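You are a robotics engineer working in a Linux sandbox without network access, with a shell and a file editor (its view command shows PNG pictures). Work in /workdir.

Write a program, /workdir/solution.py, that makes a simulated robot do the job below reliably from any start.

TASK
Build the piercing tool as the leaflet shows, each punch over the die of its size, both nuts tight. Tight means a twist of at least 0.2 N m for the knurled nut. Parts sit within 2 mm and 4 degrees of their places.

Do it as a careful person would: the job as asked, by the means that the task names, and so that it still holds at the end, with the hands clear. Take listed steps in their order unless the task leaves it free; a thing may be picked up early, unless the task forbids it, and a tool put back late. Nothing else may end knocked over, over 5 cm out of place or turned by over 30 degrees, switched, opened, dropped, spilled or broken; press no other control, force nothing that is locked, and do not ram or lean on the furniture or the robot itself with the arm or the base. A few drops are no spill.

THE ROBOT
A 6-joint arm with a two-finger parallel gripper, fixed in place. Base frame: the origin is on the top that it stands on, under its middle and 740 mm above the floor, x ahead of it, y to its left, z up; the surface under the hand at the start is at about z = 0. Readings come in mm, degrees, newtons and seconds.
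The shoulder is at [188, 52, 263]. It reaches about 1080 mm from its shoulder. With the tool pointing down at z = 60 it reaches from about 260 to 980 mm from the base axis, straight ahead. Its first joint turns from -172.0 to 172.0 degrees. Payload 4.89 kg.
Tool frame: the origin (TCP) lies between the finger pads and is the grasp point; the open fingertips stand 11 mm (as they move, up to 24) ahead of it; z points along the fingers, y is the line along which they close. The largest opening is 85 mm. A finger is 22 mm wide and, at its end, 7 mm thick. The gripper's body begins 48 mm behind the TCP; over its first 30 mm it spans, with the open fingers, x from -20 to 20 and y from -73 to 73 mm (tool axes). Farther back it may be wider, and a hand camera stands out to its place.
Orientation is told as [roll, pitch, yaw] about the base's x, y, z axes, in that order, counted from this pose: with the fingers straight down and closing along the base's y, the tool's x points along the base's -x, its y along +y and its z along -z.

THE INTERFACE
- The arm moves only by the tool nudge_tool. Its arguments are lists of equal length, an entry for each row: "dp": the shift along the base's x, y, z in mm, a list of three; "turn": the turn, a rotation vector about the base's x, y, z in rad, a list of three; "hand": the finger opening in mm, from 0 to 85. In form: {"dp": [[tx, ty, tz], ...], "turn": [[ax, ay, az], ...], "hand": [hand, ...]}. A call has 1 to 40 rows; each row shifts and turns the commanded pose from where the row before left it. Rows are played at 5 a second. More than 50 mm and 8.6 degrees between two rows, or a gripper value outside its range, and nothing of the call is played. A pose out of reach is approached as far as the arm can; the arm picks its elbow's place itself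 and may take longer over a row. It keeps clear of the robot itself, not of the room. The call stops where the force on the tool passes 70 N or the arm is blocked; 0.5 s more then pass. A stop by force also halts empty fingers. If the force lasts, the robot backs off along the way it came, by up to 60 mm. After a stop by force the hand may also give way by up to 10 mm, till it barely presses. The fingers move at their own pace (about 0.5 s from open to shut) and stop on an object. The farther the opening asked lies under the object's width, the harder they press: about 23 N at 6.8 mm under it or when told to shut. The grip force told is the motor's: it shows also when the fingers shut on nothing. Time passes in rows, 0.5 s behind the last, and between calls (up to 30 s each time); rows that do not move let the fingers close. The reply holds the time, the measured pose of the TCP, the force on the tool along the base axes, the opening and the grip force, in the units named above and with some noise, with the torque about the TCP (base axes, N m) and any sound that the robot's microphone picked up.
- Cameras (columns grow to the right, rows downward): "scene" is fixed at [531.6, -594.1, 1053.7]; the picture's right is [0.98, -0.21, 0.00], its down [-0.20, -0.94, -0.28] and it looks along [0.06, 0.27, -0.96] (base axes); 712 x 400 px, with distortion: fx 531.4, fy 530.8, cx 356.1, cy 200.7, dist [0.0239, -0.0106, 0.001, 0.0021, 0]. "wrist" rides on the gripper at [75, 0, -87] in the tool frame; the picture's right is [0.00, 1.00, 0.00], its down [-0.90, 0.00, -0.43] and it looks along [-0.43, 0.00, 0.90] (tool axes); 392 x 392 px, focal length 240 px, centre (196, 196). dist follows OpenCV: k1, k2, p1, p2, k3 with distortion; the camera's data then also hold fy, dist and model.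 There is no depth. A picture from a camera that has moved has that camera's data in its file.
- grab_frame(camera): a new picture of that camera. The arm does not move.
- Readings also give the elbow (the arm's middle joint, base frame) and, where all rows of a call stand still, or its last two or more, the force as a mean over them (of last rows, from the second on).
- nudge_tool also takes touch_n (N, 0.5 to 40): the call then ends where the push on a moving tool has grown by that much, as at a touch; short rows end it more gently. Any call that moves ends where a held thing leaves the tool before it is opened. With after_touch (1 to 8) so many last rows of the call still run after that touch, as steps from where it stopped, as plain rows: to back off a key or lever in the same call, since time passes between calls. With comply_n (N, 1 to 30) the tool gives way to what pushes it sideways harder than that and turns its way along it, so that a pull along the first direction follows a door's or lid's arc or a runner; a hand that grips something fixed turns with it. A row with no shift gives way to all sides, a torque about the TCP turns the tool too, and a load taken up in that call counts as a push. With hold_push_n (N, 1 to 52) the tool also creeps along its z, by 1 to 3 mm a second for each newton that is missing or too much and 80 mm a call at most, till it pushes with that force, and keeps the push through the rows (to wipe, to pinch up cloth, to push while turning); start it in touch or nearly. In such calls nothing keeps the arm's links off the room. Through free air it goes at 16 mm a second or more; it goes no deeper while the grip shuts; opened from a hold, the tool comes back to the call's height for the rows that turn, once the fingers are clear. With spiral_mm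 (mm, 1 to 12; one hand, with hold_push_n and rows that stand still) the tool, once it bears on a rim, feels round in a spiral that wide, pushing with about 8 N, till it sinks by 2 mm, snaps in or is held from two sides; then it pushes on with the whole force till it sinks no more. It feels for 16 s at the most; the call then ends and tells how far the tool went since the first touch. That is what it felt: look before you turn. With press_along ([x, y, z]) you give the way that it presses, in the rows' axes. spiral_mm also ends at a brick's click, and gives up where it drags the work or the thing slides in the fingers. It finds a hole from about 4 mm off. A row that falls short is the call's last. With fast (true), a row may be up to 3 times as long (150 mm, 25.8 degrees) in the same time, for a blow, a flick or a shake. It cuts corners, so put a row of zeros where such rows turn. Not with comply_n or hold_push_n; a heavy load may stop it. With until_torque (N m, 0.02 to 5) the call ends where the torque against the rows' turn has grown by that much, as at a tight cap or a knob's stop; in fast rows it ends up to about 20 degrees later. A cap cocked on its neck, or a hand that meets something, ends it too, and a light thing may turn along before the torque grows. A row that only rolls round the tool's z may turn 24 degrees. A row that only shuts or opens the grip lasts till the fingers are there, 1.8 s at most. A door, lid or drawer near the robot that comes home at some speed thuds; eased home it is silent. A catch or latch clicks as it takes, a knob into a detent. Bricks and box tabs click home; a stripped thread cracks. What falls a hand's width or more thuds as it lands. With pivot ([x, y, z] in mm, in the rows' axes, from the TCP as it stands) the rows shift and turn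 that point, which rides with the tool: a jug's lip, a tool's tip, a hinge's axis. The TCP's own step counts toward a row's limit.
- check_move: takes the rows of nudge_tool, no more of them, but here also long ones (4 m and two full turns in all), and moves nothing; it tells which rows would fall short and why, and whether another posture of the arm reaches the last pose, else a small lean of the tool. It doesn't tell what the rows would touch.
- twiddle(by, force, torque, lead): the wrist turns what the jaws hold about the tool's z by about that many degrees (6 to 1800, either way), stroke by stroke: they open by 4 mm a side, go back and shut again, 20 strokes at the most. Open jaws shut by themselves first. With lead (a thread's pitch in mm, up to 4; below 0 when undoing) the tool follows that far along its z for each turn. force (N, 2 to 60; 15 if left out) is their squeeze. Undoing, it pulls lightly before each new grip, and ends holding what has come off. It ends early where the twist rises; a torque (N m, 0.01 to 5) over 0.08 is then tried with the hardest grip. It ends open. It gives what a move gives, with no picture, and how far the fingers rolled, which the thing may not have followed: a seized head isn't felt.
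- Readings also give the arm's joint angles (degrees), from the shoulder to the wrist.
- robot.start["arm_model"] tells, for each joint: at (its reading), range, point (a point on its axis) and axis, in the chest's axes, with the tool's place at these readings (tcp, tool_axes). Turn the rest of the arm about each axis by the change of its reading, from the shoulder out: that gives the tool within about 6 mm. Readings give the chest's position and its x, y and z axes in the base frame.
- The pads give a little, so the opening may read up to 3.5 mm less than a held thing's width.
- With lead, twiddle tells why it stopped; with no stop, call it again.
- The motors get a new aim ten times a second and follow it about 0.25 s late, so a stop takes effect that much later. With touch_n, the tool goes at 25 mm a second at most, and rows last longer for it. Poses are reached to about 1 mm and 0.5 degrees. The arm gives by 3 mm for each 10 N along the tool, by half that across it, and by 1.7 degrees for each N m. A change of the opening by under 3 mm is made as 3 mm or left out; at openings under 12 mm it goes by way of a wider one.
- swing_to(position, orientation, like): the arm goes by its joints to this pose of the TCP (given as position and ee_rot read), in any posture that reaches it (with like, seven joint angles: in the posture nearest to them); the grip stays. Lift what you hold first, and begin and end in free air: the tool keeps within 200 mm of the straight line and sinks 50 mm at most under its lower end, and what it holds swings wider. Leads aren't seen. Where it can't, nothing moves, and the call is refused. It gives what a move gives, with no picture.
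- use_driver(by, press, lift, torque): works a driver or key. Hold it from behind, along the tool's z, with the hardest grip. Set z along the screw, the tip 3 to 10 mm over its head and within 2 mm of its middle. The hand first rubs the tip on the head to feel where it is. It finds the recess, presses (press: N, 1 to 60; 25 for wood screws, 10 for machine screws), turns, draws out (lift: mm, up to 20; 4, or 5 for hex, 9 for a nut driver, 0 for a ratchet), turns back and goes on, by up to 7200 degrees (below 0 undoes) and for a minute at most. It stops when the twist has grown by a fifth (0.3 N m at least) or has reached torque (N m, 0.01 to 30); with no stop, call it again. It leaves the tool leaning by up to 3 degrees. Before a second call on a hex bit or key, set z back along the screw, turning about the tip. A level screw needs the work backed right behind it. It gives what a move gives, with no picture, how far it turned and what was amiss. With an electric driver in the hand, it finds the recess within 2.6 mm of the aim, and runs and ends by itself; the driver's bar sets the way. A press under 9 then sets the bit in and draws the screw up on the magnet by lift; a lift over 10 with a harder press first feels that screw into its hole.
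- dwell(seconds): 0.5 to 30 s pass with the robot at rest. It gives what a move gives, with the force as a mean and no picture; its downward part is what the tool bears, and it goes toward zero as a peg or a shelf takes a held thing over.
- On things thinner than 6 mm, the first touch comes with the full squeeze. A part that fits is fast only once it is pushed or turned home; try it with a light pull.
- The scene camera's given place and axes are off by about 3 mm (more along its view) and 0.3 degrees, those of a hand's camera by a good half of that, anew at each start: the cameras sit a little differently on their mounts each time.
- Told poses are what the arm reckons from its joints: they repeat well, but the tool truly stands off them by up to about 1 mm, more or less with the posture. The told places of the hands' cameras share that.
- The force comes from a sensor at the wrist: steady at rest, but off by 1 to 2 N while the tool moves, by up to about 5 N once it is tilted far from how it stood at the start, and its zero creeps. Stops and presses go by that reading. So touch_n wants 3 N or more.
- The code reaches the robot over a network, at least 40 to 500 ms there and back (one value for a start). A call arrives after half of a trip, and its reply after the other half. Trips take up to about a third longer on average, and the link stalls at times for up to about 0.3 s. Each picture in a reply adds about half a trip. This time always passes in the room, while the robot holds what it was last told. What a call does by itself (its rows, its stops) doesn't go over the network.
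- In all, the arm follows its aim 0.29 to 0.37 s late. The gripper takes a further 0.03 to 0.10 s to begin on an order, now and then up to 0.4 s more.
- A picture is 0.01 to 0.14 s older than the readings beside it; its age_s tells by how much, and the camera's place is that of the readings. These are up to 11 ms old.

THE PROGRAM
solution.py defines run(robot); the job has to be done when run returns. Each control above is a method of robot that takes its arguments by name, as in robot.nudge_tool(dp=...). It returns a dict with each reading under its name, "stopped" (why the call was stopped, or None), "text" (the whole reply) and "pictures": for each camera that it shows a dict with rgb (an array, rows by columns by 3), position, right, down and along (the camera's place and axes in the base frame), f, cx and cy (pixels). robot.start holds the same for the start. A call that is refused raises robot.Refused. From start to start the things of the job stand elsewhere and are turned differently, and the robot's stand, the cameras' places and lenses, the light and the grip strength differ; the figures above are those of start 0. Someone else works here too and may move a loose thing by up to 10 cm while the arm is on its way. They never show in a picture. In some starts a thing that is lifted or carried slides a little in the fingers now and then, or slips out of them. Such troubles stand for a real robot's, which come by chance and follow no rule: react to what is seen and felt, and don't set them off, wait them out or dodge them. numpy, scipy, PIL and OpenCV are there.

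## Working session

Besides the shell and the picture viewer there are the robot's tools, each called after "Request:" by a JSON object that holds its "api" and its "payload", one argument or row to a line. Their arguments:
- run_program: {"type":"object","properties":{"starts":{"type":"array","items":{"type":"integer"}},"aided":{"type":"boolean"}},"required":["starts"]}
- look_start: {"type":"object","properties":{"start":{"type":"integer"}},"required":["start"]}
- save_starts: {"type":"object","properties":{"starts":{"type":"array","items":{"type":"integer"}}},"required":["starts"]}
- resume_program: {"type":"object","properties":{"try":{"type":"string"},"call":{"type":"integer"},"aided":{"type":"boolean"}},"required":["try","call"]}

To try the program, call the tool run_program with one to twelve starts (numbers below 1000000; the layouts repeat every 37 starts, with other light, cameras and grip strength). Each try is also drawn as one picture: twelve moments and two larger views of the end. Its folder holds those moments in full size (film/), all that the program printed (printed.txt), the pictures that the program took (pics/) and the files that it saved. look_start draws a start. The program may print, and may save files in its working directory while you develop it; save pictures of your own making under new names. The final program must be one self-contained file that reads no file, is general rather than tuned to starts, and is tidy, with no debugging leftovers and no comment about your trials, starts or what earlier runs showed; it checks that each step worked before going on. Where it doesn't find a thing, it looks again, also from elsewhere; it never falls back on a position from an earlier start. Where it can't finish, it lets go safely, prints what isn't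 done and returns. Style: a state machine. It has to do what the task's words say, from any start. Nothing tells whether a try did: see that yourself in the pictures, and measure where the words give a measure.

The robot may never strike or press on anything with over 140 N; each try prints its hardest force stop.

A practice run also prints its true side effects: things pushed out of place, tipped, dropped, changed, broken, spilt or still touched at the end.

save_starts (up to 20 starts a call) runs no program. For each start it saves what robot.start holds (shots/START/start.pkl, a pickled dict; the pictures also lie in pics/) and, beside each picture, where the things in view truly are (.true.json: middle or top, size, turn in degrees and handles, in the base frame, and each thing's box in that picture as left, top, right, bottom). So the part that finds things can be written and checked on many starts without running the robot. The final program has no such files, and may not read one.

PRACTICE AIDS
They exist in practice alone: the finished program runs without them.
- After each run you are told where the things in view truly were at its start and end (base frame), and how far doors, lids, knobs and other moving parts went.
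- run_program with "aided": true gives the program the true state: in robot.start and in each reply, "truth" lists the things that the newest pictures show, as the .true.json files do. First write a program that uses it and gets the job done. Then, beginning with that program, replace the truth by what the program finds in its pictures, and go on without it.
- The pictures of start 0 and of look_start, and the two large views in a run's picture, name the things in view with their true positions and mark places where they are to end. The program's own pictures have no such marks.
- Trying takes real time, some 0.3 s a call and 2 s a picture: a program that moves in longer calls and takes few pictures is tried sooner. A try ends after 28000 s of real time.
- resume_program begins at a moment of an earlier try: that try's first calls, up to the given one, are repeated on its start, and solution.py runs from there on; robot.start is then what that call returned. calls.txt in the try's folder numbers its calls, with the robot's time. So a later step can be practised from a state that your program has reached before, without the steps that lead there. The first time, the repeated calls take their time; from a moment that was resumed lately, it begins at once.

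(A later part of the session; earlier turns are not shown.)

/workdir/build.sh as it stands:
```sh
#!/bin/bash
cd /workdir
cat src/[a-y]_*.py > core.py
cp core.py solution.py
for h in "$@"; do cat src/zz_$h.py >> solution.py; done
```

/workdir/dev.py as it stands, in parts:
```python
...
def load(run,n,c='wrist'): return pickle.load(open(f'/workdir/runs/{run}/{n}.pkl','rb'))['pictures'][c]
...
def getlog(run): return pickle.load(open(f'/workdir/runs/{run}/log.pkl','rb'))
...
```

```bash
cd /workdir; cat src/f_job.py
```

```text
# ---------------------------------------------------------------- the job

SWEEP = [(x, y, 10) for k, x in enumerate((-300, -110, 80, 270, 450)) for y in (-150, 30, 190)[::1 if k % 2 else -1]]
AROUND = [(0, 0, 10), (80, 0, 10), (0, 80, 10), (-80, 0, 10), (0, -80, 10)]
PECKS = [[(0, 0), (1, 0), (-1, 0), (0, 1), (0, -1)],
         [(0, 0), (1, 1), (-1, -1), (-1, 1), (1, -1)],
         [(0, 0), (2, 0), (-2, 0), (0, 2), (0, -2)]]
HIGH = 290.0
AIM_GAP = 20.0
HOME = 3.2
TWIST, TIGHT = 0.3, 0.25
NUT_DOWN = 99.5
PATIENCE = 24


class Job:
    """The state machine: each state is a method that returns the next state."""

    def __init__(self, robot):
        self.arm, self.bench = Arm(robot), Bench()
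        self.troubles = Setback, robot.Refused
        self.resume, self.setbacks = self.find_bolster, 0
        self.views = []                 # the pictures of the first look round
        self.part = self.grip = None    # the loose part that is being fetched, and how
        self.tried = []                 # the tool poses at which it was tried before
        self.last_seen = {}             # where to look first for a part of each shape
        self.spots = []                 # what is left of the search that is going on
        self.held = None                # the part in the hand, in the tool's frame
        self.place = None               # the pose in which it is to be put down
        self.misses = 0                 # how often it failed to go there since it was picked
        self.slack_nuts = []

    def run(self):
        state = self.find_bolster
        while state and self.setbacks < PATIENCE:
            try:
                state = state()
            except self.troubles as trouble:
                print(f"{state.__name__}: {trouble}")
                self.setbacks += 1
                state = self.recover
        if state:
            self.give_up()

    def begin(self, state):
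        """Go on to a new step, to which later setbacks return."""
        self.resume, self.setbacks = state, 0
        return state

    # What the states share

    @property
    def bolster(self):
        return self.bench.built[0]

    @property
    def seat(self):
        return SEATS[len(self.bench.built) - 1]

    @property
    def host(self):
        return next(thing for thing in self.bench.built if thing.shape is self.seat.host)

    @property
    def seat_pose(self):
        x, y, _ = apply(self.host.pose, (self.seat.x, 0, self.host.shape.height))
        return frame(self.host.pose[:3, :3], (x, y, self.bolster.pose[2, 3] + self.seat.z))

    @property
    def carried(self):
        """The held part in the base frame."""
        return Thing(self.held.shape, self.arm.pose @ self.held.pose)

    def over_seat(self):
        return np.linalg.norm((self.carried.middle - self.seat_pose[:3, 3])[:2]) < 25

    def gripping(self, shape):
        return self.arm.reading["grip_force"] > 5 and -4 < self.arm.opening - shape.width < 2.5

    def look_at(self, target, distance, floor=TRAVEL_GAP, roll=None):
        """A picture of the target, taken with the empty hand above the floor; None if out of reach."""
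        arm, obstacles = self.arm, self.bench.solids()
        arm.hand = OPEN
        poses = vantages(np.array(target, float), distance, arm.roll if roll is None else roll)
        poses = [pose for pose in poses[room(poses, OPEN, obstacles) > 14] if underside(pose, OPEN) > floor]
        return None if arm.travel(poses[:8], obstacles) is None else arm.look()

    def refit_host(self, view, others=()):
        """Take the host's place from the view, which shares the arm's small errors of the moment."""
        others = [*self.bench.solids(self.host), *others]
        seen = located(self.host, [view], SEATED, others)
        if agreement(seen.shape, seen.pose, view, others)[0] > FOUND:
            self.host.pose = seen.pose

    def hover_over(self, tools, height):
        """Take the empty hand over the first of the tool poses that can be reached; tell which."""
        arm, obstacles = self.arm, self.bench.solids()
        index = arm.travel([hover(tool, arm.hand, height, obstacles) for tool in tools], obstacles, (), tools)
        if index is None:
            raise Setback("there is no clear way for the hand")
        return index

    def lift(self, height):
        self.arm.go(straight(self.arm.pose, moved(self.arm.pose, height * UP), DRAW), rest=0)

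    def withdraw(self, height):
        """Draw the hand up till it is clear of that height."""
        arm = self.arm
        arm.go(straight(arm.pose, hover(arm.pose, max(arm.hand, arm.opening), height, self.bench.solids())))

    def lift_free(self):
        """Lift the held part off what it rests on, or out of its seat."""
        self.lift(max((self.seat.mouth + AIM_GAP if self.over_seat() else DRAW) - self.carried.floor, 0))

    def carry(self, places, offsets):
        """Take the held part to one of the offsets from the first place that can be reached."""
        options = [(place, offset) for place in places for offset in offsets]
        tools = [place @ inverse(self.held.pose) for place, _ in options]
        goals = [moved(tool, offset) for tool, (_, offset) in zip(tools, options)]
        index = self.arm.travel(goals, self.bench.solids(), load_of(self.held), tools)
        if index is None:
            raise Setback(f"there is no clear way with the {self.held.shape.name}")
        self.place = options[index][0]

    def descend(self, place, steps, **options):
        """Lower the held part by these steps, steering its foot toward the line over the place."""
        shifts = np.outer(steps, -UP)
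        shifts[0, :2] = 0.6 * (place - self.carried.pose)[:2, 3]
        self.arm.play(shifts, **options)
        if not self.gripping(self.held.shape):
            raise Setback(f"the {self.held.shape.name} left the hand")

    def lower(self, place, push):
        """Lower the held part till it bears on something; tell how far above the place that is."""
        heights = [self.carried.pose[2, 3] - place[2, 3]]
        while heights[-1] > -6:
            heights.append(heights[-1] - (1.2 if heights[-1] < 10 or len(heights) < 7 else 5))
        self.descend(place, -np.diff(heights), touch_n=push)
        return self.carried.pose[2, 3] - place[2, 3]

    def poise(self, place, height):
        """Bring the held part over the place, and from there down to that height."""
        arm = self.arm
        tool = place @ inverse(self.held.pose)
        over = moved(tool, max(arm.pose[2, 3] - tool[2, 3], height + 8) * UP)
        arm.go(straight(arm.pose, over) + straight(over, moved(tool, (height + 5) * UP)), rest=2)
        self.descend(place, [2.5, 2.5], rest=2)

    def let_go(self):
        """Open the hand and draw it up to where it can look at the part."""
        arm, part = self.arm, self.carried
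        self.held, self.last_seen[part.shape] = None, part.middle
        arm.set_hand(max(arm.opening, part.shape.width + NARROW))
        self.lift(DRAW)
        arm.hand = part.shape.width + 24
        self.withdraw(part.ceiling + 15)

    # Getting to know the bench

    def find_bolster(self):
        arm = self.arm
        self.bench = Bench()
        arm.go(straight(arm.pose, raised(arm.pose, HIGH + 45, OPEN, ())))
        scene = arm.look("scene")
        centre = scene.along_sight(scene.eye + scene.camera[:3, 2], 0)
        targets = [pose[:3, 3] for pose in find_flat(BOLSTER, Plan([scene], centre, 700, BOLSTER.height, 4.0))]
        targets += [apply(turn("z", bearing), (600, 0, 0)) for bearing in range(-120, 121, 30)]
        for target in targets:
            view = self.look_at(target, 430, HIGH)
            bolster = view and find_fixture(BOLSTER, [view], target, 250)
            if bolster and bolster.score > FOUND:
                self.bench.built, self.views = [bolster], [scene, view]
                return self.find_leaflet
        raise Setback("the bolster is not to be seen")

    def find_leaflet(self):
        behind = apply(self.bolster.pose, (0, 300, 0))
        for x in (0, -160, 160):
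            self.views += filter(None, [self.look_at(apply(self.bolster.pose, (x, 230, 0)), 500, HIGH)])
            guesses = [find_fixture(LEAFLET, [view], behind, 400, self.bolster.solids) for view in self.views]
            leaflet = best(settle(LEAFLET, guess.pose, self.views[1:], (), LEVEL, 10) for guess in guesses if guess)
            if leaflet and leaflet.score > 0.55:
                break
        if not leaflet:
            raise Setback("the leaflet is not to be seen")
        self.bench.fixtures = [leaflet]
        return self.calibrate

    def calibrate(self):
        rolls = np.linspace(140, -140, 5) * np.sign(self.arm.roll)
        views = [self.look_at(self.bolster.middle, distance, 100, roll)
                 for distance, roll in zip((230, 280, 230, 280, 230), rolls)]
        self.views = [view for view in views if view]
        if len(self.views) < 3:
            raise Setback("there are too few views of the bolster")
        guess = settle(BOLSTER, self.bolster.pose, self.views, (), LEVEL, 6)
        self.bolster.pose, self.arm.mount = calibrate(self.views, guess.pose)
        if judged(BOLSTER, self.bolster.pose, self.views, ()).score < 0.55:
            raise Setback("the views of the bolster do not agree")
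        return self.begin(self.survey)

    def survey(self):
        bench, middle = self.bench, apply(self.bolster.pose, (70, 30, 0))
        self.views += filter(None, (self.look_at(apply(self.bolster.pose, spot), 290, 110) for spot in SWEEP))
        for shape in (HOLDER, RAILS):
            bench.fixtures += filter(None, [find_fixture(shape, self.views, middle, 560, bench.solids())])
        bench.update(self.views, middle, 560)
        return self.next_part

    # Fetching a part

    def next_part(self):
        if len(self.bench.built) > len(SEATS):
            return self.begin(self.tighten)
        self.tried, self.bench.sought, self.bench.mistaken = [], self.seat.shape, []
        return self.begin(self.approach)

    def approach(self):
        """Choose the best grip on a part of the wanted kind, and take the hand over it."""
        def doubt(option):
            grip, part = option
            before = sum(apart(tool, grip.tool) < 15 and abs(tool[:3, 1] @ grip.tool[:3, 1]) > 0.9
                         for tool in self.tried)
            return grip.cost + 4 * before - 10 * min(part.score, 0.6)

        arm, bench = self.arm, self.bench
        parts = bench.candidates(self.seat.shape)
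        if not parts:
            return self.search
        options = [(grip, part) for part in parts for grip in grips(part, self.seat_pose, bench.solids(part), arm.roll)]
        for grip, part in sorted(options, key=doubt)[:40]:
            arm.hand = grip.opening
            above = hover(grip.tool, grip.opening, part.ceiling, bench.solids())
            if arm.travel([above], bench.solids(), (), [grip.tool]) is not None:
                self.part, self.grip = part, grip
                return self.sight
        bench.loose.remove(parts[0])
        self.doubt(parts[0])
        raise Setback(f"the {self.seat.shape.name} is out of reach")

    def doubt(self, part):
        """The part could not be had where it seemed to be."""
        self.bench.mistaken.append(part.middle)
        if not self.spots:
            self.last_seen[part.shape] = part.middle

    def sight(self):
        """Look at the part from over it, and set the grip by what is seen."""
        bench, grip, shape = self.bench, self.grip, self.part.shape
        bench.update([self.arm.look()], self.part.middle, 60)
        in_part = inverse(self.part.pose) @ grip.tool
        for part in bench.candidates(shape):
            for tool in (part.pose @ twin @ in_part for twin in shape.twins):
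                near = apart(tool, grip.tool) < 10 and angle(tool[:3, 0], grip.tool[:3, 0]) < 7
                if near and np.isfinite(drawbacks(tool, grip.opening, bench.solids())[0]):
                    self.part, grip.tool = part, tool
                    return self.pick
        if not any(np.linalg.norm(part.middle - self.part.middle) < 12 for part in bench.candidates(shape)):
            self.doubt(self.part)
        raise Setback(f"the {shape.name} is not as it was")

    def search(self):
        """Look for the part where it was last seen, round that spot and then all over the bench."""
        shape = self.seat.shape
        if not self.spots:
            centre = self.last_seen.get(shape, self.bolster.middle) * (1, 1, 0)
            self.spots = [*centre + AROUND, *sorted(apply(self.bolster.pose, SWEEP), key=lambda spot: np.linalg.norm(spot - centre))]
        spot = self.spots.pop(0)
        roll = (67 * self.setbacks + 40 * len(self.spots)) % 280 - 140 if self.setbacks > 3 else None
        view = self.look_at(spot, 270, 110, roll)
        if view:
            self.bench.update([view], spot, 140)
        if not self.spots and not self.bench.candidates(shape):
            self.bench.dropped.add(shape)
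            self.setbacks += 4
            raise Setback(f"the {shape.name} is not to be seen")
        return self.approach

    def pick(self):
        arm, grip, shape = self.arm, self.grip, self.part.shape
        near = moved(grip.tool, DRAW * UP)
        self.tried.append(grip.tool)
        arm.go([*straight(arm.pose, near), *straight(near, grip.tool)], touch_n=6)
        arm.set_hand(shape.width - 12, rest=4)
        if not self.gripping(shape):
            arm.set_hand(max(arm.opening + NARROW, grip.opening))
            self.doubt(self.part)
            raise Setback(f"the fingers missed the {shape.name}")
        off = apply(inverse(grip.tool), arm.pose[:3, 3]) * (1, 0, 1)
        self.held, self.misses, self.spots = Thing(shape, moved(grip.held, -off), self.part.score), 0, []
        self.bench.loose.remove(self.part)
        self.tried.pop()
        self.lift(DRAW)
        return self.aim if grip.direct else self.stage

    def stage(self):
        """Set the part down on a bare spot, where it can be taken with a better grip."""
        arm, obstacles, shape = self.arm, self.bench.solids(), self.held.shape
        spots = apply(self.bolster.pose, [(x, y, 0) for x in range(-200, 340, 20) for y in range(-150, 170, 20)])
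        free = np.min([solid.distance(spots + 10 * UP) for solid in obstacles + STAND], 0)
        far = np.linalg.norm((spots - SHOULDER)[:, :2], axis=1)
        merit = (np.minimum(free, 70 + shape.width) - 0.3 * np.maximum(np.abs(far - 600) - 170, 0)
                 - 0.02 * np.linalg.norm(spots - arm.pose[:3, 3], axis=1))
        ways = [[place for spot in spots[np.argsort(-merit)[:6]] for place, _ in placings(
            self.held, [way @ rest for way in spun(shift(*spot), ALL_ROUND)], obstacles, arm.roll, 0.8)[:2]]
            for rest in rests(self.held)]
        self.carry([place for places in ways for place in places], [TRAVEL_GAP * UP])
        self.held = in_hand(self.held, arm.pose, arm.look())
        if placings(self.held, [self.place], obstacles):
            self.poise(self.place, 35)
        if self.lower(self.place, 4) > 6 and self.held.score > SITS:
            self.bench.fixtures.append(Thing(UNKNOWN, shift(*self.carried.middle[:2])))
            raise Setback("the spot is not bare")
        self.bench.loose.append(Thing(shape, self.place, FOUND))
        self.bench.dropped.add(shape)
        self.let_go()
        self.setbacks += 1
        return self.approach

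    # Seating it

    def aim(self):
        """Hold the part over its seat, or a plate beside it, and see how both of them lie."""
        arm, seat, before = self.arm, self.seat, self.held
        places = [place for place, _ in placings(before, self.seat_pose @ seat.shape.twins, self.bench.solids(), arm.roll)]
        if not places or self.misses >= len(PECKS):
            return self.stage
        aside = (-60, 60, 0) if isinstance(seat.shape, Plate) else (0,)
        self.carry(places, [y * self.bolster.pose[:3, 1] + (seat.mouth + AIM_GAP - seat.z) * UP for y in aside])
        view, twin = arm.look(), inverse(self.seat_pose) @ self.place
        if not self.gripping(seat.shape):
            raise Setback(f"the {seat.shape.name} left the hand")
        self.held = in_hand(before, arm.pose, view)
        self.refit_host(view, self.carried.solids)
        self.place = self.seat_pose @ twin
        if self.held.score < LOST or angle(self.held.pose[:3, 2], before.pose[:3, 2]) > 6 or not placings(
                self.held, [self.place], self.bench.solids()):
            self.misses += 1
            return self.aim
        return self.insert

    def insert(self):
        """Lower the part into its seat; where it catches, try again a little to the side."""
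        arm, seat = self.arm, self.seat
        across = unit(arm.pose[:3, 1] * (1, 1, 0))
        self.poise(self.place, seat.mouth + 3 - seat.z)
        for count, (x, y) in enumerate(PECKS[self.misses]):
            place = moved(self.place, x * np.cross(across, UP) + y * across)
            if count:
                arm.play([4 * UP, (place - self.carried.pose)[:3, 3] * (1, 1, 0)], rest=2)
            if self.lower(place, 7 if count else 7 + 4 * self.misses) < min(HOME, (seat.mouth - seat.z) / 3):
                return self.release
        self.misses += 1
        raise Setback(f"the {seat.shape.name} does not go home")

    def release(self):
        self.resume = self.check
        self.let_go()
        return self.check

    def check(self):
        """See that the part sits in its seat; if it doesn't, it has to be found again."""
        bench, shape = self.bench, self.seat.shape
        for distance in (None, 240):
            view = self.look_at(self.place[:3, 3], distance) if distance else self.arm.look()
            seen = view and located(Thing(shape, self.place), [view], SEATED, bench.solids())
            if seen and seen.score > SITS and apart(seen.pose, self.place) < 2.5:
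                self.refit_host(view, seen.solids)
                bench.built.append(Thing(shape, frame(self.seat_pose[:3, :3], seen.pose[:3, 3]), seen.score))
                return self.begin(self.run_down) if shape is NUT else self.next_part
        self.resume = self.approach
        bench.dropped.add(shape)
        raise Setback(f"the {shape.name} is not in its seat")

    # The nuts

    def screw(self, nut, degrees):
        """Turn a nut on its stud by up to so much; tell how far it went, and whether it is tight."""
        arm, bench = self.arm, self.bench
        arm.hand = NUT.width + WIDE
        tools = nut.pose @ NUT.twins @ grip_frame(NUT, NUT.holds[0], 0)
        tools = tools[np.argsort(drawbacks(tools, arm.hand, bench.solids(), arm.roll))]
        index = self.hover_over(tools, nut.ceiling + 15)
        seen = located(nut, [arm.look()], ON_STUD, bench.solids(nut))
        if seen.score < SITS:
            raise Setback("the nut is not to be seen on its stud")
        arm.go(straight(arm.pose, moved(tools[index], seen.middle - nut.middle)), touch_n=6)
        turned, twist = 0.0, 0.0
        while degrees - turned > 20 and not twist:
            rolled, twist = arm.twiddle(min(degrees - turned, 1800), THREAD_PITCH, TWIST)
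            turned += max(rolled, 20)
            nut.pose = moved(seen.pose, -turned / 360 * THREAD_PITCH * UP)
        self.lift(DRAW)
        return turned, twist >= TIGHT

    def run_down(self):
        """Screw the nut nearly home; tightened alone, it would tip the backing plate."""
        nut = self.bench.built[-1]
        self.screw(nut, (nut.pose[2, 3] - self.bolster.pose[2, 3] - NUT_DOWN) / THREAD_PITCH * 360)
        self.slack_nuts.append(nut)
        return self.next_part

    def tighten(self):
        """Tighten the nuts by turns, till neither gives any more."""
        nut = self.slack_nuts[-1]
        turned, tight = self.screw(nut, 1080)
        if not tight:
            raise Setback("the nut does not get tight")
        self.slack_nuts.pop()
        if turned > 45 and not self.slack_nuts:
            self.slack_nuts = [thing for thing in self.bench.built if thing.shape is NUT and thing is not nut]
            self.setbacks += 1
        return self.tighten if self.slack_nuts else self.begin(self.square)

    def square(self):
        """Tightening twists the upper plates on the pillars; turn them back in line with the bolster."""
        arm, bench = self.arm, self.bench
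        plate = next(thing for thing in bench.built if thing.shape is PUNCH_PLATE)
        view = self.look_at(plate.middle, 210)
        for thing in (self.bolster, plate) if view else ():
            thing.pose = fit(thing.shape, thing.pose, [view], LEVEL, bench.solids(thing))
        true = self.bolster.pose @ shift(z=PLATE_Z)
        ends = [(x, 0, 0) for x in PILLAR_X]
        if np.abs(apply(plate.pose, ends) - apply(true, ends))[:, :2].max() < 0.9 or self.setbacks > 2:
            return self.finish
        grips = spun(np.eye(4), (0, 180)) @ grip_frame(PUNCH_PLATE, PUNCH_PLATE.holds[0], 0)
        arm.hand = PUNCH_PLATE.width + WIDE
        grip = grips[self.hover_over(plate.pose @ grips, bench.built[-1].ceiling)]
        arm.go(straight(arm.pose, plate.pose @ grip), touch_n=6)
        arm.set_hand(PUNCH_PLATE.width - 12, rest=4)
        for _ in range(2):
            arm.follow(straight(arm.pose, moved(true @ grip, (arm.pose - true @ grip)[2, 3] * UP)), rest=3)
        arm.set_hand(PUNCH_PLATE.width + WIDE)
        self.withdraw(bench.built[-1].ceiling)
        plate.pose = true
        self.setbacks += 1
        return self.square

    # Ending, well or not

    def recover(self):
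        """Get the hand clear of the work, and take up the step again."""
        arm = self.arm
        arm.play([], rest=3)
        if not self.held:
            self.withdraw(max((thing.ceiling + 15 for thing in self.bench.loose + self.bench.built
                               if np.linalg.norm((thing.middle - arm.pose[:3, 3])[:2]) < 60), default=0))
            return self.resume
        if self.gripping(self.held.shape):
            self.lift_free()
            return self.aim
        if self.over_seat():
            self.resume, self.place = self.check, self.seat_pose
        self.bench.dropped.add(self.held.shape)
        self.let_go()
        return self.check if self.resume == self.check else self.search

    def finish(self):
        self.withdraw(HIGH)
        print("The piercing tool is built and both nuts are tight.")

    def give_up(self):
        """Put down what is in the hand, get clear and say what is left to do."""
        left = [seat.shape.name for seat in SEATS[max(len(self.bench.built) - 1, 0):]]
        try:
            if self.held and self.gripping(self.held.shape):
                self.lift_free()
                self.stage()
            self.withdraw(HIGH)
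        except self.troubles as trouble:
            print(f"give_up: {trouble}")
        print("Not done:", ", ".join(left + ["tightening the nuts"]))


def run(robot):
    Job(robot).run()
```

```bash
cd /workdir; grep -n "== 1[5-7]\|run_down\|tighten\|twidd" runs/018_start4/trace.txt | cut -c1-220; cat tmp/resume.json; ls runs | tail -30; nproc
```

```text
118:== 15 knurled nut #373 t=612.1
131:      #409 twidd [1800.0, 1.0, 0.3] pos [402.7, -328.5, 132.8] F [-0.3, 0.0, 1.1] o 37.6 g 0.1 1110.0 |  
132:      #410 twidd [798.2546064052008, 1.0, 0.3] pos [404.0, -329.5, 132.1] F [-0.1, 0.0, 1.1] o 37.6 g 0.0 798.0 |  
133:  run_down #404-411 [nut 0.91 [ 403.5 -329.   105.2]] err [0.5 0.  0.2] tilt 0.1/0
134:== 16 knurled nut #411 t=797.6
142:      #435 twidd [1800.0, 1.0, 0.3] pos [495.7, -329.7, 133.6] F [-0.5, 0.0, 1.7] o 37.6 g 0.1 1010.0 |  
143:      #436 twidd [896.3280542741188, 1.0, 0.3] pos [495.6, -329.7, 130.3] F [-0.6, 0.1, 1.4] o 37.6 g 0.0 896.0 |  
144:  run_down #430-437 [nut 0.68 [ 495.5 -329.6  105.3]] err [-0.5  1.4  0.3] tilt 0.1/0
145:== 17  #437 t=957.7
147:      #442 twidd [1080.0, 1.0, 0.3] pos [495.6, -330.4, 129.8] F [-0.9, 0.1, 0.9] o 37.6 g 0.1 612.0 |  
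148:      #443 twidd [468.0, 1.0, 0.3] pos [496.8, -331.2, 128.3] F [-1.3, -0.4, 0.7] o 37.6 g 0.1 388.0 |  
149:      #444 twidd [80.0, 1.0, 0.3] pos [496.2, -331.8, 128.2] F [-0.9, 0.0, 0.5] o 36.8 g 0.1 80.0 |  
150:  !! tighten #437-445 t=1141.0: the nut does not get tight [nut 0.74 [ 496.2 -329.6   99.7]]
153:      #452 twidd [1080.0, 1.0, 0.3] pos [495.6, -332.0, 128.7] F [-1.1, -0.4, 0.9] o 37.6 g 0.1 435.0 |  
154:      #453 twidd [645.0, 1.0, 0.3] pos [495.8, -331.9, 125.9] F [-1.2, 0.2, 0.4] o 37.2 g 0.1 630.0 |  
155:  !! tighten #447-454 t=1276.0: the nut does not get tight [nut 0.68 [ 495.4 -330.3   99.2]]
158:      #461 twidd [1080.0, 1.0, 0.3] pos [495.7, -331.2, 129.7] F [-1.2, -0.4, 0.3] o 37.6 g 0.0 462.0 | the twist at the wrist rose to the torque asked for 
159:  tighten #456-462 [nut 0.70 [ 495.3 -331.2   98.1]] err [ 0.3  0.8 -0.9] tilt 0.1/0
161:      #467 twidd [1080.0, 1.0, 0.3] pos [403.4, -328.2, 129.7] F [-1.4, 0.3, 0.6] o 37.6 g 0.0 277.0 | the twist at the wrist rose to the torque asked for 
162:  tighten #462-468 [nut 0.86 [ 403.2 -328.7  100. ]] err [ 0.3 -0.7 -0. ] tilt 0.1/0
164:      #473 twidd [1080.0, 1.0, 0.3] pos [495.4, -331.7, 129.0] F [-1.3, 0.1, 1.0] o 37.6 g 0.1 193.0 | the twist at the wrist rose to the torque asked for 
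165:  tighten #468-474 [nut 0.77 [ 495.2 -331.8   98.2]] err [ 0.2  0.2 -0.8] tilt 0.1/0
167:      #479 twidd [1080.0, 1.0, 0.3] pos [403.6, -328.2, 127.9] F [-1.2, 0.6, 0.3] o 37.6 g 0.0 512.0 |  
168:      #480 twidd [568.0, 1.0, 0.3] pos [403.8, -328.1, 126.3] F [-1.6, 0.4, 0.2] o 37.2 g 0.1 237.0 | the twist at the wrist rose to the torque asked for 
169:  tighten #474-481 [nut 0.77 [ 403.2 -327.9   98.6]] err [ 0.3  0.1 -0.4] tilt 0.1/0
171:      #486 twidd [1080.0, 1.0, 0.3] pos [495.5, -331.7, 129.9] F [-1.4, 1.0, 0.6] o 36.8 g 0.1 0.0 | the twist at the wrist rose to the torque asked for 
172:  tighten #481-487 [nut 0.75 [ 495.4 -331.6   98.3]] err [ 0.5  0.4 -0.7] tilt 0.1/0
{"run":"015_start0","n":327,"state":"aim"}
012_start0
012_start14
012_start2
012_start28
012_start5
012_start50
013_start5
014_start0
014_start20
014_start9
015_start0
015_start1
015_start2
015_start20
015_start3
015_start4
015_start6
015_start9
016_start0
017_start0
018_start0
018_start1
018_start10
018_start2
018_start3
018_start4
018_start6
018_start7
018_start8
018_start9
2
```

```bash
cd /workdir; cat dev.py; cat tmp/v6.py; cat t_plan.py
```

```text
import numpy as np, cv2, json, pickle
def cam(p):
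    R=np.array([p['right'],p['down'],p['along']],float)
    K=np.array([[p['f'],0,p['cx']],[0,p.get('fy',p['f']),p['cy']],[0,0,1.]])
    return np.array(p['position'],float),R,K,np.array(p.get('dist',np.zeros(5)),float)
def back(p,uv,z=0):
    c,R,K,d=cam(p)
    n=cv2.undistortPoints(np.array(uv,float).reshape(-1,1,2),K,d).reshape(-1,2)
    r=np.c_[n,np.ones(len(n))]@R
    return c+r*((z-c[2])/r[:,2])[:,None]
def start(s): return pickle.load(open(f'/workdir/shots/{s}/start.pkl','rb'))
def proj(p,P):
    c,R,K,d=cam(p)
    q=(np.asarray(P,float).reshape(-1,3)-c)@R.T
    return cv2.projectPoints(q,np.zeros(3),np.zeros(3),K,d)[0].reshape(-1,2)
def rect(p,o,ex,ey,xr,yr,s=6,grid=10):
    xs=np.arange(xr[0],xr[1],1/s); ys=np.arange(yr[1],yr[0],-1/s)
    X,Y=np.meshgrid(xs,ys); P=np.array(o)+X[...,None]*np.array(ex)+Y[...,None]*np.array(ey)
    uv=proj(p,P).reshape(*X.shape,2).astype(np.float32)-0.5
    im=cv2.remap(p['rgb'][...,::-1],uv[...,0],uv[...,1],cv2.INTER_CUBIC)
    if grid:
        for x in np.arange(np.ceil(xr[0]/grid)*grid,xr[1],grid):
            i=int(round((x-xr[0])*s)); cv2.line(im,(i,0),(i,8),(0,0,255),1); cv2.putText(im,str(int(x)),(i-8,20),0,0.35,(0,0,255),1)
            for y in np.arange(np.ceil(yr[0]/grid)*grid,yr[1],grid): cv2.circle(im,(i,int(round((yr[1]-y)*s))),1,(0,0,255),-1)
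        for y in np.arange(np.ceil(yr[0]/grid)*grid,yr[1],grid):
            i=int(round((yr[1]-y)*s)); cv2.putText(im,str(int(y)),(2,i+3),0,0.35,(0,0,255),1)
    return im
def load(run,n,c='wrist'): return pickle.load(open(f'/workdir/runs/{run}/{n}.pkl','rb'))['pictures'][c]
import os,glob
STARTS=sorted(int(os.path.basename(d)) for d in glob.glob('/workdir/shots/*') if os.path.exists(d+'/start.pkl'))
def truth(s):
    T=json.load(open(f'/workdir/shots/{s}/pics/000_scene.true.json'))['things']
    return T
def bolster_truth(s):
    T=truth(s); p=[t for t in T if t['name']=='guide pillar'][0]; a=np.radians(p['yaw'])
    ex=np.array([np.cos(a),np.sin(a),0]); ey=np.array([-np.sin(a),np.cos(a),0])
    return np.array([*p['centre'][:2],0])-200*ex-90*ey,ex,ey
def draw(view,items,k=2,others=()):
    import core as C
    im=cv2.resize(view.rgb[...,::-1].astype(np.uint8),None,fx=k,fy=k,interpolation=cv2.INTER_CUBIC)
    for it in items:
        shape,pose=it[:2]
        P,T,_=C.outline(shape,pose,view,others)
        uv=(view.project(C.apply(pose,P))+0.5)*k-0.5
        for u in uv: cv2.circle(im,(int(round(u[0])),int(round(u[1]))),0 if k<3 else 1,(0,0,255),-1)
        if len(it)>2 and len(uv): cv2.putText(im,it[2],(int(uv[:,0].max())+2,int(uv[:,1].mean())),0,0.45,(255,255,0),1)
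    return im
def sheet(ims,cols=4,name='tmp/m1.png',h=None):
    if h: ims=[cv2.resize(i,(int(i.shape[1]*h/i.shape[0]),h),interpolation=cv2.INTER_AREA) for i in ims]
    H=max(i.shape[0] for i in ims); W=max(i.shape[1] for i in ims); rows=(len(ims)+cols-1)//cols
    out=np.zeros((rows*H,cols*W,3),np.uint8)
    for k,i in enumerate(ims): out[k//cols*H:k//cols*H+i.shape[0],k%cols*W:k%cols*W+i.shape[1]]=i
    cv2.imwrite(name,out)
class Fake:
    def __init__(s,e): s.start=e['state']; s.e=e
    def grab_frame(s,camera): return {'pictures':{camera:s.e['pic']}}
def view_of(e,mount=np.eye(4)):
    import core as C
    a=C.Arm(Fake(e)); a.mount=mount; return a.look(e['cam'])
def getlog(run): return pickle.load(open(f'/workdir/runs/{run}/log.pkl','rb'))
def compare(things,T):
    import core as C
    out=[]; used=set()
    for t in T:
        c=[x for x in things if np.hypot(*(x.pose[:2,3]-t['centre'][:2]))<12]
        if not c: out.append(f"MISSING {t['name']} {t['centre']}"); continue
        x=c[0]; used.add(x); mid=C.apply(x.pose,(0,0,t['size'][2]/2 if 'punch plate'==t['name'] else x.shape.height/2)); e=np.hypot(*(mid[:2]-t['centre'][:2]))
        s=f"{x.score:.2f}"
        bad=x.shape.name!=t['name'] or e>2.0
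        if isinstance(x.shape,C.Plate):
            dy=(np.degrees(np.arctan2(x.pose[1,0],x.pose[0,0]))-t['yaw']+180)%360-180
            if x.shape is C.BACKING: dy=(dy+90)%180-90
            tl=C.angle(x.pose[:3,2],C.UP); dz=mid[2]-t['centre'][2]
            bad|=abs(dy)>2 or abs(tl-t['tilt'])>2.5 or abs(dz)>2.5
            if bad: s+=f" dyaw {dy:.0f} tilt {tl:.0f}/{t['tilt']} dz {dz:.1f}"
        out.append(f"[BAD {t['name']} as {x.shape.name} e{e:.1f} {s}]" if bad else s)
    for x in things:
        if x not in used: out.append(f"EXTRA {x.shape.name} {x.pose[:3,3].round()} {x.score:.2f}")
    return ' '.join(out)
def SHAPE(name):
    import core as C
    return {s.name:s for s in C.PLATES+C.TURNED+[C.BOLSTER,C.HOLDER,C.RAILS,C.LEAFLET,C.UNKNOWN]}[name]
def thing(t):
    import core as C
    return t and C.Thing(SHAPE(t[0]),t[1],t[2])
def unpack(e):
    import core as C
    a=C.Arm(Fake(e)); a.mount=e['mount']; v=a.look(e['cam'])
    b=C.Bench(); b.loose=[thing(t) for t in e['loose']]; b.built=[thing(t) for t in e['built']]; b.fixtures=[thing(t) for t in e['fixtures']]
    b.sought=C.SEATS[len(b.built)-1].shape if 0<len(b.built)<=16 else None; b.dropped={SHAPE(n) for n in e.get('dropped',[])}; b.mistaken=e.get('mistaken',[])
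    return a,v,b,thing(e['held'])
def crop(im,k,c,r):
    x,y=(np.array(c)*k).astype(int); r=int(r*k)
    p=cv2.copyMakeBorder(im,r,r,r,r,cv2.BORDER_CONSTANT)
    return p[y:y+2*r,x:x+2*r]
import sys; sys.path.insert(0,'/workdir')
from dev import *; import core as C
np.set_printoptions(precision=1,suppress=True,linewidth=200)
ims=[]
for e in getlog('018_start0'):
    if e['n'] in (236,239,246,249,252,309,312,396):
        a,v,b,h=unpack(e); b.mistaken=[]; b.loose=[t for t in b.loose if t.shape is not C.SPRING]
        t=[t for t in e['truth'] if t['name']=='die spring' and t['tilt']>45]
        c=np.array([631,-212,13.])
        b.update([v],c,60); S=b.candidates(C.SPRING)
        print(e['n'],e['tag'],[(x.middle,round(x.score,2),x.pose[:3,2].round(2)) for x in S],[(x['centre'],x['yaw']) for x in t])
        r=45*v.scale(c)
        ims.append(cv2.resize(crop(draw(v,[(x.shape,x.pose) for x in S],5),5,v.project(c),r),(400,400)))
sheet(ims,4)
from dev import *
from core import *
import time,sys
np.set_printoptions(precision=1,suppress=True,linewidth=200)
SH={s.name:s for s in PLATES+TURNED}
def world(s):
    o,ex,ey=bolster_truth(s); B=frame(np.c_[ex,ey,UP],o)
    b=Bench(); b.built=[Thing(BOLSTER,B)]
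    b.fixtures=[Thing(HOLDER,B@shift(290,90,0)),Thing(RAILS,B@shift(-280,-5,0)@turn('z',90)),Thing(LEAFLET,pickle.load(open('tmp/leaf.pkl','rb'))[s])]
    for t in truth(s):
        sh=SH[t['name']]
        z=t['foot_top_z'][0] if not t['tilt'] else t['centre'][2]-t['size'][2]/2
        b.loose.append(Thing(sh,shift(*t['centre'][:2],z)@turn('z',t['yaw'])))
    return b,B
if __name__=='__main__':
  for s in [int(a) for a in sys.argv[1:]] or [x for x in STARTS if x<37 or x==50]:
    b,B=world(s); t0=time.time(); out=[]; roll=0
    for seat in SEATS:
        place=B@shift(seat.x,0,seat.z)
        opts=[(g,p) for p in b.candidates(seat.shape) for g in grips(p,place,b.solids(p),roll)[:1]]
        if not opts:
            p=b.candidates(seat.shape)[0]
            out.append(f'[NONE {seat.shape.name} {p.pose[:3,3]}]')
        else:
            g,p=min(opts,key=lambda o:o[0].cost)
            lean=angle(g.tool[:3,2],-UP)
            hv=hover(g.tool,g.opening,p.ceiling,b.solids())
            ok=room([hv],g.opening,b.solids())[0]
            out.append(f"{g.cost:.0f}"+(f"/L{lean:.0f}" if lean>1 else '')+('' if g.direct else f'[STAGE {seat.shape.name}]')+('n' if g.opening<p.shape.width+10 else '')+(f'[hover {ok:.0f}]' if ok<5 else ''))
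        b.loose.remove(p); b.built.append(Thing(seat.shape,place))
    print(s,' '.join(out),f't{time.time()-t0:.0f}',flush=True)
```

```bash
cd /workdir; sed -n 436,446p runs/018_start4/calls.txt | cut -c1-150; echo '{"run":"018_start4","n":440,"state":"tighten"}' > tmp/resume.json; python3 -c "
from dev import *
print([(e['n'],e['tag']) for e in getlog('018_start4')][-12:])"; ./build.sh dev resume
```

```text
436 956.6 s twiddle
437 957.7 s nudge_tool
438 958.4 s check_move
439 959.8 s nudge_tool
440 960.1 s grab_frame
441 963.3 s nudge_tool
442 1040.0 s twiddle
443 1123.3 s twiddle
444 1139.9 s twiddle
445 1141.0 s nudge_tool
446 1142.6 s nudge_tool
[(407, 'run_down'), (414, 'sight'), (420, 'aim'), (430, 'check'), (433, 'run_down'), (440, 'tighten'), (450, 'tighten'), (459, 'tighten'), (465, 'tighten'), (471, 'tighten'), (477, 'tighten'), (484, 'tighten')]
```

Request:
{"api": "resume_program", "payload": {
  "try": "018_start4",
  "call": 440,
  "aided": true
}}

```text
start 4: the program ran to its end; ended at 1235 s after 22 calls; force stops 0; side effects: none; picture: runs/019_start4/film.png
truly, at the start (base frame, mm): guide pillar middle [650.0, -240.0, 48.0], turned 0.0 degrees; guide pillar middle [695.0, -240.0, 48.0], turned 0.0 degrees; small die bush middle [705.0, -520.0, 9.0], turned 32.0 degrees; medium die bush middle [649.0, -352.0, 9.0], turned 179.0 degrees; large die bush middle [714.0, -466.0, 9.0], turned 46.0 degrees; die plate middle [170.0, -298.0, 15.0], turned 0.0 degrees; stripper plate middle [170.0, -446.0, 15.0], turned 0.0 degrees; die spring middle [579.0, -169.0, 15.0], turned 174.0 degrees; die spring middle [635.0, -309.0, 15.0], turned -116.0 degrees; punch plate middle [371.0, -195.0, 19.0], turned 173.0 degrees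; small punch middle [785.0, -240.0, 31.0], turned 0.0 degrees; medium punch middle [731.0, -162.0, 27.0], turned -26.0 degrees; large punch middle [908.0, -304.0, 27.0], turned 97.0 degrees; backing plate middle [170.0, -372.0, 15.0], turned 0.0 degrees; knurled nut middle [623.0, -410.0, 9.0], turned 134.0 degrees; knurled nut middle [568.0, -237.0, 9.0], turned -21.0 degrees
truly, at the end (base frame, mm): guide pillar middle [522.0, -332.0, 48.0], turned -34.0 degrees; guide pillar middle [378.0, -329.0, 48.0], turned -34.0 degrees; die plate middle [450.0, -330.0, 27.0], turned 0.0 degrees; stripper plate middle [450.0, -330.0, 36.0], turned 0.0 degrees; punch plate middle [449.0, -330.0, 90.0], turned -2.0 degrees; backing plate middle [450.0, -330.0, 94.0], turned -2.0 degrees; knurled nut middle [495.0, -332.0, 108.0], turned 84.0 degrees; knurled nut middle [403.0, -329.0, 108.0], turned -101.0 degrees; tool bolster middle [450.0, -330.0, 11.0], turned 0.0 degrees; piercing tool leaflet middle [542.0, -20.0, 133.0], turned 0.0 degrees
tighten: the nut does not get tight
Traceback (most recent call last):
  File "solution.py", line 1811, in run
    try: job.run()
         ~~~~~~~^^
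  File "solution.py", line 1275, in run
    state = state()
  File "solution.py", line 1764, in g
    nxt = f(self)
  File "solution.py", line 1465, in approach
    parts = bench.candidates(self.seat.shape)
                             ^^^^^^^^^
  File "solution.py", line 1296, in seat
    return SEATS[len(self.bench.built) - 1]
           ~~~~~^^^^^^^^^^^^^^^^^^^^^^^^^^^
IndexError: list index out of range
```

```bash
cd /workdir; cat runs/019_start4/trace.txt | cut -c1-260 | head -40; python3 -c "
import pickle
for m in pickle.load(open('runs/019_start4/moves.pkl','rb')):
    if m['name']=='twiddle': print(m['text']); print()
" | cut -c1-300 | head -60
```

```text
      #444 nudge [6] pos [495.8, -329.0, 130.6] F [-0.6, 0.1, 1.2] o 37.6 g 0.0  |  
      #445 twidd [1080.0, 28.0, 1.0, 0.3] pos [495.6, -330.7, 128.6] F [-0.9, 0.3, 1.0] o 37.6 g 0.1 730.0 |  
      #446 twidd [350.0, 28.0, 1.0, 0.3] pos [495.8, -330.8, 127.8] F [-0.9, -0.1, 1.1] o 37.6 g 0.1 225.0 | the twist at the wrist rose to the torque asked for 
  tighten #440-447 [nut 0.76 [ 496.1 -329.8   99.8]] err [ 0.1  0.2 -0.2] tilt 0.1/0
      #451 nudge [6] pos [403.7, -328.7, 130.9] F [-0.9, 0.1, 0.9] o 37.6 g 0.0  |  
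      #452 twidd [1080.0, 28.0, 1.0, 0.3] pos [403.6, -328.9, 129.8] F [-0.8, 0.1, 0.7] o 37.6 g 0.1 293.0 | the twist at the wrist rose to the torque asked for 
  tighten #447-453 [nut 0.69 [ 403.5 -328.4   99.8]] err [ 0.5  0.6 -0.2] tilt 0.1/0
      #457 nudge [6] pos [495.2, -330.2, 130.4] F [-1.2, -0.2, 1.2] o 37.6 g 0.0  |  
      #458 twidd [1080.0, 28.0, 1.0, 0.3] pos [494.9, -331.7, 128.8] F [-0.8, -0.6, 0.4] o 37.6 g 0.0 851.0 |  
      #459 twidd [229.0, 28.0, 1.0, 0.3] pos [495.4, -331.3, 128.7] F [-1.0, -0.1, 0.5] o 36.8 g 0.2 229.0 |  
  !! tighten #453-460 t=1232.4: the nut does not get tight [nut 0.69 [ 495.4 -330.1   98.6]]
  recover #460-462 
  !! approach #462-462 t=1235.2: list index out of range 
Traceback (most recent call last):
  File "solution.py", line 1811, in run
    try: job.run()
         ~~~~~~~^^
  File "solution.py", line 1275, in run
    state = state()
  File "solution.py", line 1764, in g
    nxt = f(self)
  File "solution.py", line 1465, in approach
    parts = bench.candidates(self.seat.shape)
                             ^^^^^^^^^
  File "solution.py", line 1296, in seat
    return SEATS[len(self.bench.built) - 1]
           ~~~~~^^^^^^^^^^^^^^^^^^^^^^^^^^^
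IndexError: list index out of range

clock: 1025.4
position: [495.6, -330.7, 128.6]
ee_rot: [-0.2, -0.4, 133.4]
ft_force: [-0.9, 0.3, 1.0]
mean force: [-0.89, 0.14, 1.22]
moment: [-0.04, -0.1, -0.03]
opening: 37.6
grip_force: 0.1
joint angles: [-51.5, 22.5, 0.0, 114.1, 136.1, 89.8, 175.1]
elbow: [166.8, -123.1, 656.0]
chest position: [0.1, -0.1, 262.9]
chest axes: [[1.0, 0.0, 0.0], [0.0, 1.0, 0.0], [0.0, 0.0, 1.0]]
fingers rolled: 730.0
strokes: 6

clock: 1081.2
position: [495.8, -330.8, 127.8]
ee_rot: [-0.1, 0.3, -114.1]
ft_force: [-0.9, -0.1, 1.1]
mean force: [-0.97, 0.03, 1.16]
moment: [0.0, -0.09, -0.04]
opening: 37.6
grip_force: 0.1
joint angles: [-51.5, 22.5, 0.0, 114.3, 136.5, 89.8, 62.7]
elbow: [166.8, -123.1, 656.0]
chest position: [0.1, -0.1, 262.9]
chest axes: [[1.0, 0.0, 0.0], [0.0, 1.0, 0.0], [0.0, 0.0, 1.0]]
fingers rolled: 225.0
strokes: 7
stopped: the twist at the wrist rose to the torque asked for

clock: 1126.0
position: [403.6, -328.9, 129.8]
ee_rot: [-0.4, 0.4, -87.8]
ft_force: [-0.8, 0.1, 0.7]
mean force: [-0.79, 0.05, 0.65]
moment: [-0.02, -0.08, -0.05]
opening: 37.6
grip_force: 0.1
joint angles: [-60.0, 14.7, 0.0, 125.5, 139.7, 90.2, 27.7]
elbow: [119.8, -90.0, 674.0]
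chest position: [0.1, -0.1, 262.9]
chest axes: [[1.0, 0.0, 0.0], [0.0, 1.0, 0.0], [0.0, 0.0, 1.0]]
fingers rolled: 293.0
strokes: 5
stopped: the twist at the wrist rose to the torque asked for

clock: 1201.7
position: [494.9, -331.7, 128.8]
ee_rot: [-0.5, 0.0, 155.5]
ft_force: [-0.8, -0.6, 0.4]
mean force: [-0.72, -0.41, 0.68]
moment: [0.08, -0.08, -0.05]
opening: 37.6
grip_force: 0.0
joint angles: [-51.7, 22.3, 0.0, 114.3, 136.4, 89.5, 152.7]
elbow: [166.0, -122.1, 656.1]
chest position: [0.1, -0.1, 262.9]
chest axes: [[1.0, 0.0, 0.0], [0.0, 1.0, 0.0], [0.0, 0.0, 1.0]]
fingers rolled: 851.0
```

```bash
cd /workdir; cat > t_tight.py <<'E'
import sys,glob,pickle
from dev import *
for r in sys.argv[1:]:
  for d in sorted(glob.glob(f'runs/{r}*')):
    run=d.split('/')[1]
    try: L=getlog(run); M=pickle.load(open(d+'/moves.pkl','rb'))
    except Exception: continue
    ev=[(e['n'],'pic',e) for e in L if e['tag'] in('run_down','tighten','square')]+[(m['n'],'tw',m) for m in M if m['name']=='twiddle']
    if not ev: continue
    print(run,'grip',max(m['grip_force'] for m in M))
    for n,k,e in sorted(ev,key=lambda x:x[0]):
        if k=='pic': print('  ',n,e['tag'],[(t['centre'],t['yaw']) for t in (e['truth'] or []) if t['name']=='knurled nut' and t['centre'][2]>50],[(t['tilt'],t['yaw']) for t in (e['truth'] or []) if t['name']=='backing plate'])
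        else: print('      ',n,e['position'],e['fingers rolled'],e.get('strokes'),e['moment'],(e['stopped'] or '')[:60])
E
python3 t_tight.py 018_start4 019 018_start1 018_start2
```

```text
018_start4 grip 26.8
   407 run_down [([403.0, -329.0, 114.0], -40.0)] [(0, -1.0)]
       409 [402.7, -328.5, 132.8] 1110.0 7 [0.03, -0.01, -0.01] 
       410 [404.0, -329.5, 132.1] 798.0 6 [0.0, 0.03, -0.04] 
   433 run_down [([496.0, -331.0, 114.0], 136.0), ([404.0, -330.0, 109.0], -154.0)] [(0, 0.0)]
       435 [495.7, -329.7, 133.6] 1010.0 7 [0.0, -0.04, -0.04] 
       436 [495.6, -329.7, 130.3] 896.0 6 [0.0, -0.09, -0.03] 
   440 tighten [([496.0, -330.0, 109.0], 29.0), ([404.0, -330.0, 109.0], -154.0)] [(0, 0.0)]
       442 [495.6, -330.4, 129.8] 612.0 8 [0.0, -0.09, -0.03] 
       443 [496.8, -331.2, 128.3] 388.0 11 [0.03, -0.14, -0.04] 
       444 [496.2, -331.8, 128.2] 80.0 3 [0.03, -0.1, -0.04] 
   450 tighten [([495.0, -332.0, 108.0], 81.0), ([403.0, -329.0, 109.0], -155.0)] [(1, -1.0)]
       452 [495.6, -332.0, 128.7] 435.0 8 [0.07, -0.11, -0.04] 
       453 [495.8, -331.9, 125.9] 630.0 8 [-0.02, -0.13, -0.05] 
   459 tighten [([495.0, -332.0, 108.0], 74.0), ([403.0, -328.0, 109.0], -149.0)] [(1, -2.0)]
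       461 [495.7, -331.2, 129.7] 462.0 8 [0.05, -0.15, -0.04] the twist at the wrist rose to the torque asked for
   465 tighten [([495.0, -332.0, 108.0], 72.0), ([403.0, -328.0, 109.0], -147.0)] [(1, -2.0)]
       467 [403.4, -328.2, 129.7] 277.0 4 [-0.04, -0.16, -0.06] the twist at the wrist rose to the torque asked for
   471 tighten [([495.0, -332.0, 108.0], 73.0), ([403.0, -328.0, 108.0], -85.0)] [(0, -2.0)]
       473 [495.4, -331.7, 129.0] 193.0 4 [-0.02, -0.15, -0.06] the twist at the wrist rose to the torque asked for
   477 tighten [([495.0, -332.0, 108.0], 73.0), ([403.0, -328.0, 108.0], -85.0)] [(0, -2.0)]
       479 [403.6, -328.2, 127.9] 512.0 9 [-0.1, -0.13, -0.03] 
       480 [403.8, -328.1, 126.3] 237.0 4 [-0.08, -0.19, -0.04] the twist at the wrist rose to the torque asked for
   484 tighten [([495.0, -332.0, 108.0], 72.0), ([403.0, -328.0, 108.0], -97.0)] [(0, -2.0)]
       486 [495.5, -331.7, 129.9] 0.0 2 [-0.17, -0.16, -0.04] the twist at the wrist rose to the torque asked for
019_start4 grip 0.2
   443 tighten [([496.0, -330.0, 109.0], 29.0), ([404.0, -330.0, 109.0], -154.0)] [(0, 0.0)]
       445 [495.6, -330.7, 128.6] 730.0 6 [-0.04, -0.1, -0.03] 
       446 [495.8, -330.8, 127.8] 225.0 7 [0.0, -0.09, -0.04] the twist at the wrist rose to the torque asked for
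   450 tighten [([495.0, -331.0, 108.0], 84.0), ([403.0, -329.0, 109.0], -155.0)] [(1, -1.0)]
       452 [403.6, -328.9, 129.8] 293.0 5 [-0.02, -0.08, -0.05] the twist at the wrist rose to the torque asked for
   456 tighten [([495.0, -331.0, 108.0], 85.0), ([403.0, -329.0, 108.0], -100.0)] [(0, -1.0)]
       458 [494.9, -331.7, 128.8] 851.0 7 [0.08, -0.08, -0.05] 
       459 [495.4, -331.3, 128.7] 229.0 3 [0.02, -0.11, -0.03] 
018_start1 grip 42.7
   351 run_down [([504.0, -230.0, 114.0], -133.0)] [(0, 0.0)]
       353 [503.5, -230.3, 133.4] 910.0 6 [0.05, 0.12, 0.02] 
       354 [504.0, -230.0, 130.3] 900.0 6 [-0.01, 0.05, 0.01] 
       355 [503.4, -229.7, 130.0] 106.0 2 [-0.03, 0.05, 0.02] 
   398 run_down [([504.0, -230.0, 109.0], 111.0), ([596.0, -230.0, 114.0], 115.0)] [(0, 0.0)]
       400 [595.1, -229.2, 132.1] 1010.0 7 [-0.05, 0.07, 0.01] 
       401 [595.6, -229.5, 129.1] 889.0 6 [-0.03, 0.07, 0.02] 
   405 tighten [([503.0, -230.0, 109.0], 110.0), ([595.0, -230.0, 109.0], 21.0)] [(0, 0.0)]
       407 [595.9, -228.9, 131.0] 315.0 4 [-0.07, 0.08, 0.01] the twist at the wrist rose to the torque asked for
   411 tighten [([503.0, -228.0, 109.0], 110.0), ([595.0, -230.0, 108.0], 8.0)] [(1, -1.0)]
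       413 [503.4, -228.0, 130.3] 189.0 4 [-0.02, 0.12, 0.02] the twist at the wrist rose to the torque asked for
   417 tighten [([503.0, -228.0, 108.0], -150.0), ([595.0, -230.0, 108.0], 8.0)] [(0, -1.0)]
       419 [596.2, -229.3, 130.7] 0.0 2 [-0.01, -0.04, 0.02] the twist at the wrist rose to the torque asked for
018_start2 grip 36.5
   390 run_down [([331.0, -596.0, 114.0], 109.0)] [(0, 90.0)]
       392 [329.5, -595.3, 133.9] 1040.0 7 [0.07, -0.11, 0.01] 
       393 [329.9, -596.0, 131.3] 873.0 6 [0.04, -0.09, 0.0] 
   416 run_down [([330.0, -596.0, 109.0], -7.0), ([330.0, -504.0, 114.0], -154.0)] [(0, 90.0)]
       418 [329.8, -503.3, 134.1] 920.0 6 [0.0, -0.12, 0.0] 
       419 [330.2, -503.4, 131.8] 900.0 6 [0.03, -0.12, -0.02] 
       420 [330.2, -503.2, 131.8] 87.0 2 [-0.05, -0.12, 0.01] 
   424 tighten [([330.0, -595.0, 109.0], -7.0), ([330.0, -503.0, 109.0], 97.0)] [(0, 90.0)]
       426 [331.2, -503.3, 131.1] 338.0 4 [0.0, -0.07, 0.0] the twist at the wrist rose to the torque asked for
   430 tighten [([330.0, -595.0, 109.0], -8.0), ([331.0, -503.0, 108.0], 118.0)] [(1, 89.0)]
       432 [330.3, -595.3, 130.4] 234.0 6 [-0.01, -0.1, 0.0] the twist at the wrist rose to the torque asked for
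   436 tighten [([330.0, -595.0, 108.0], 61.0), ([330.0, -503.0, 108.0], 119.0)] [(0, 90.0)]
       438 [330.7, -502.6, 131.2] 0.0 2 [0.04, -0.1, 0.01] the twist at the wrist rose to the torque asked for
```

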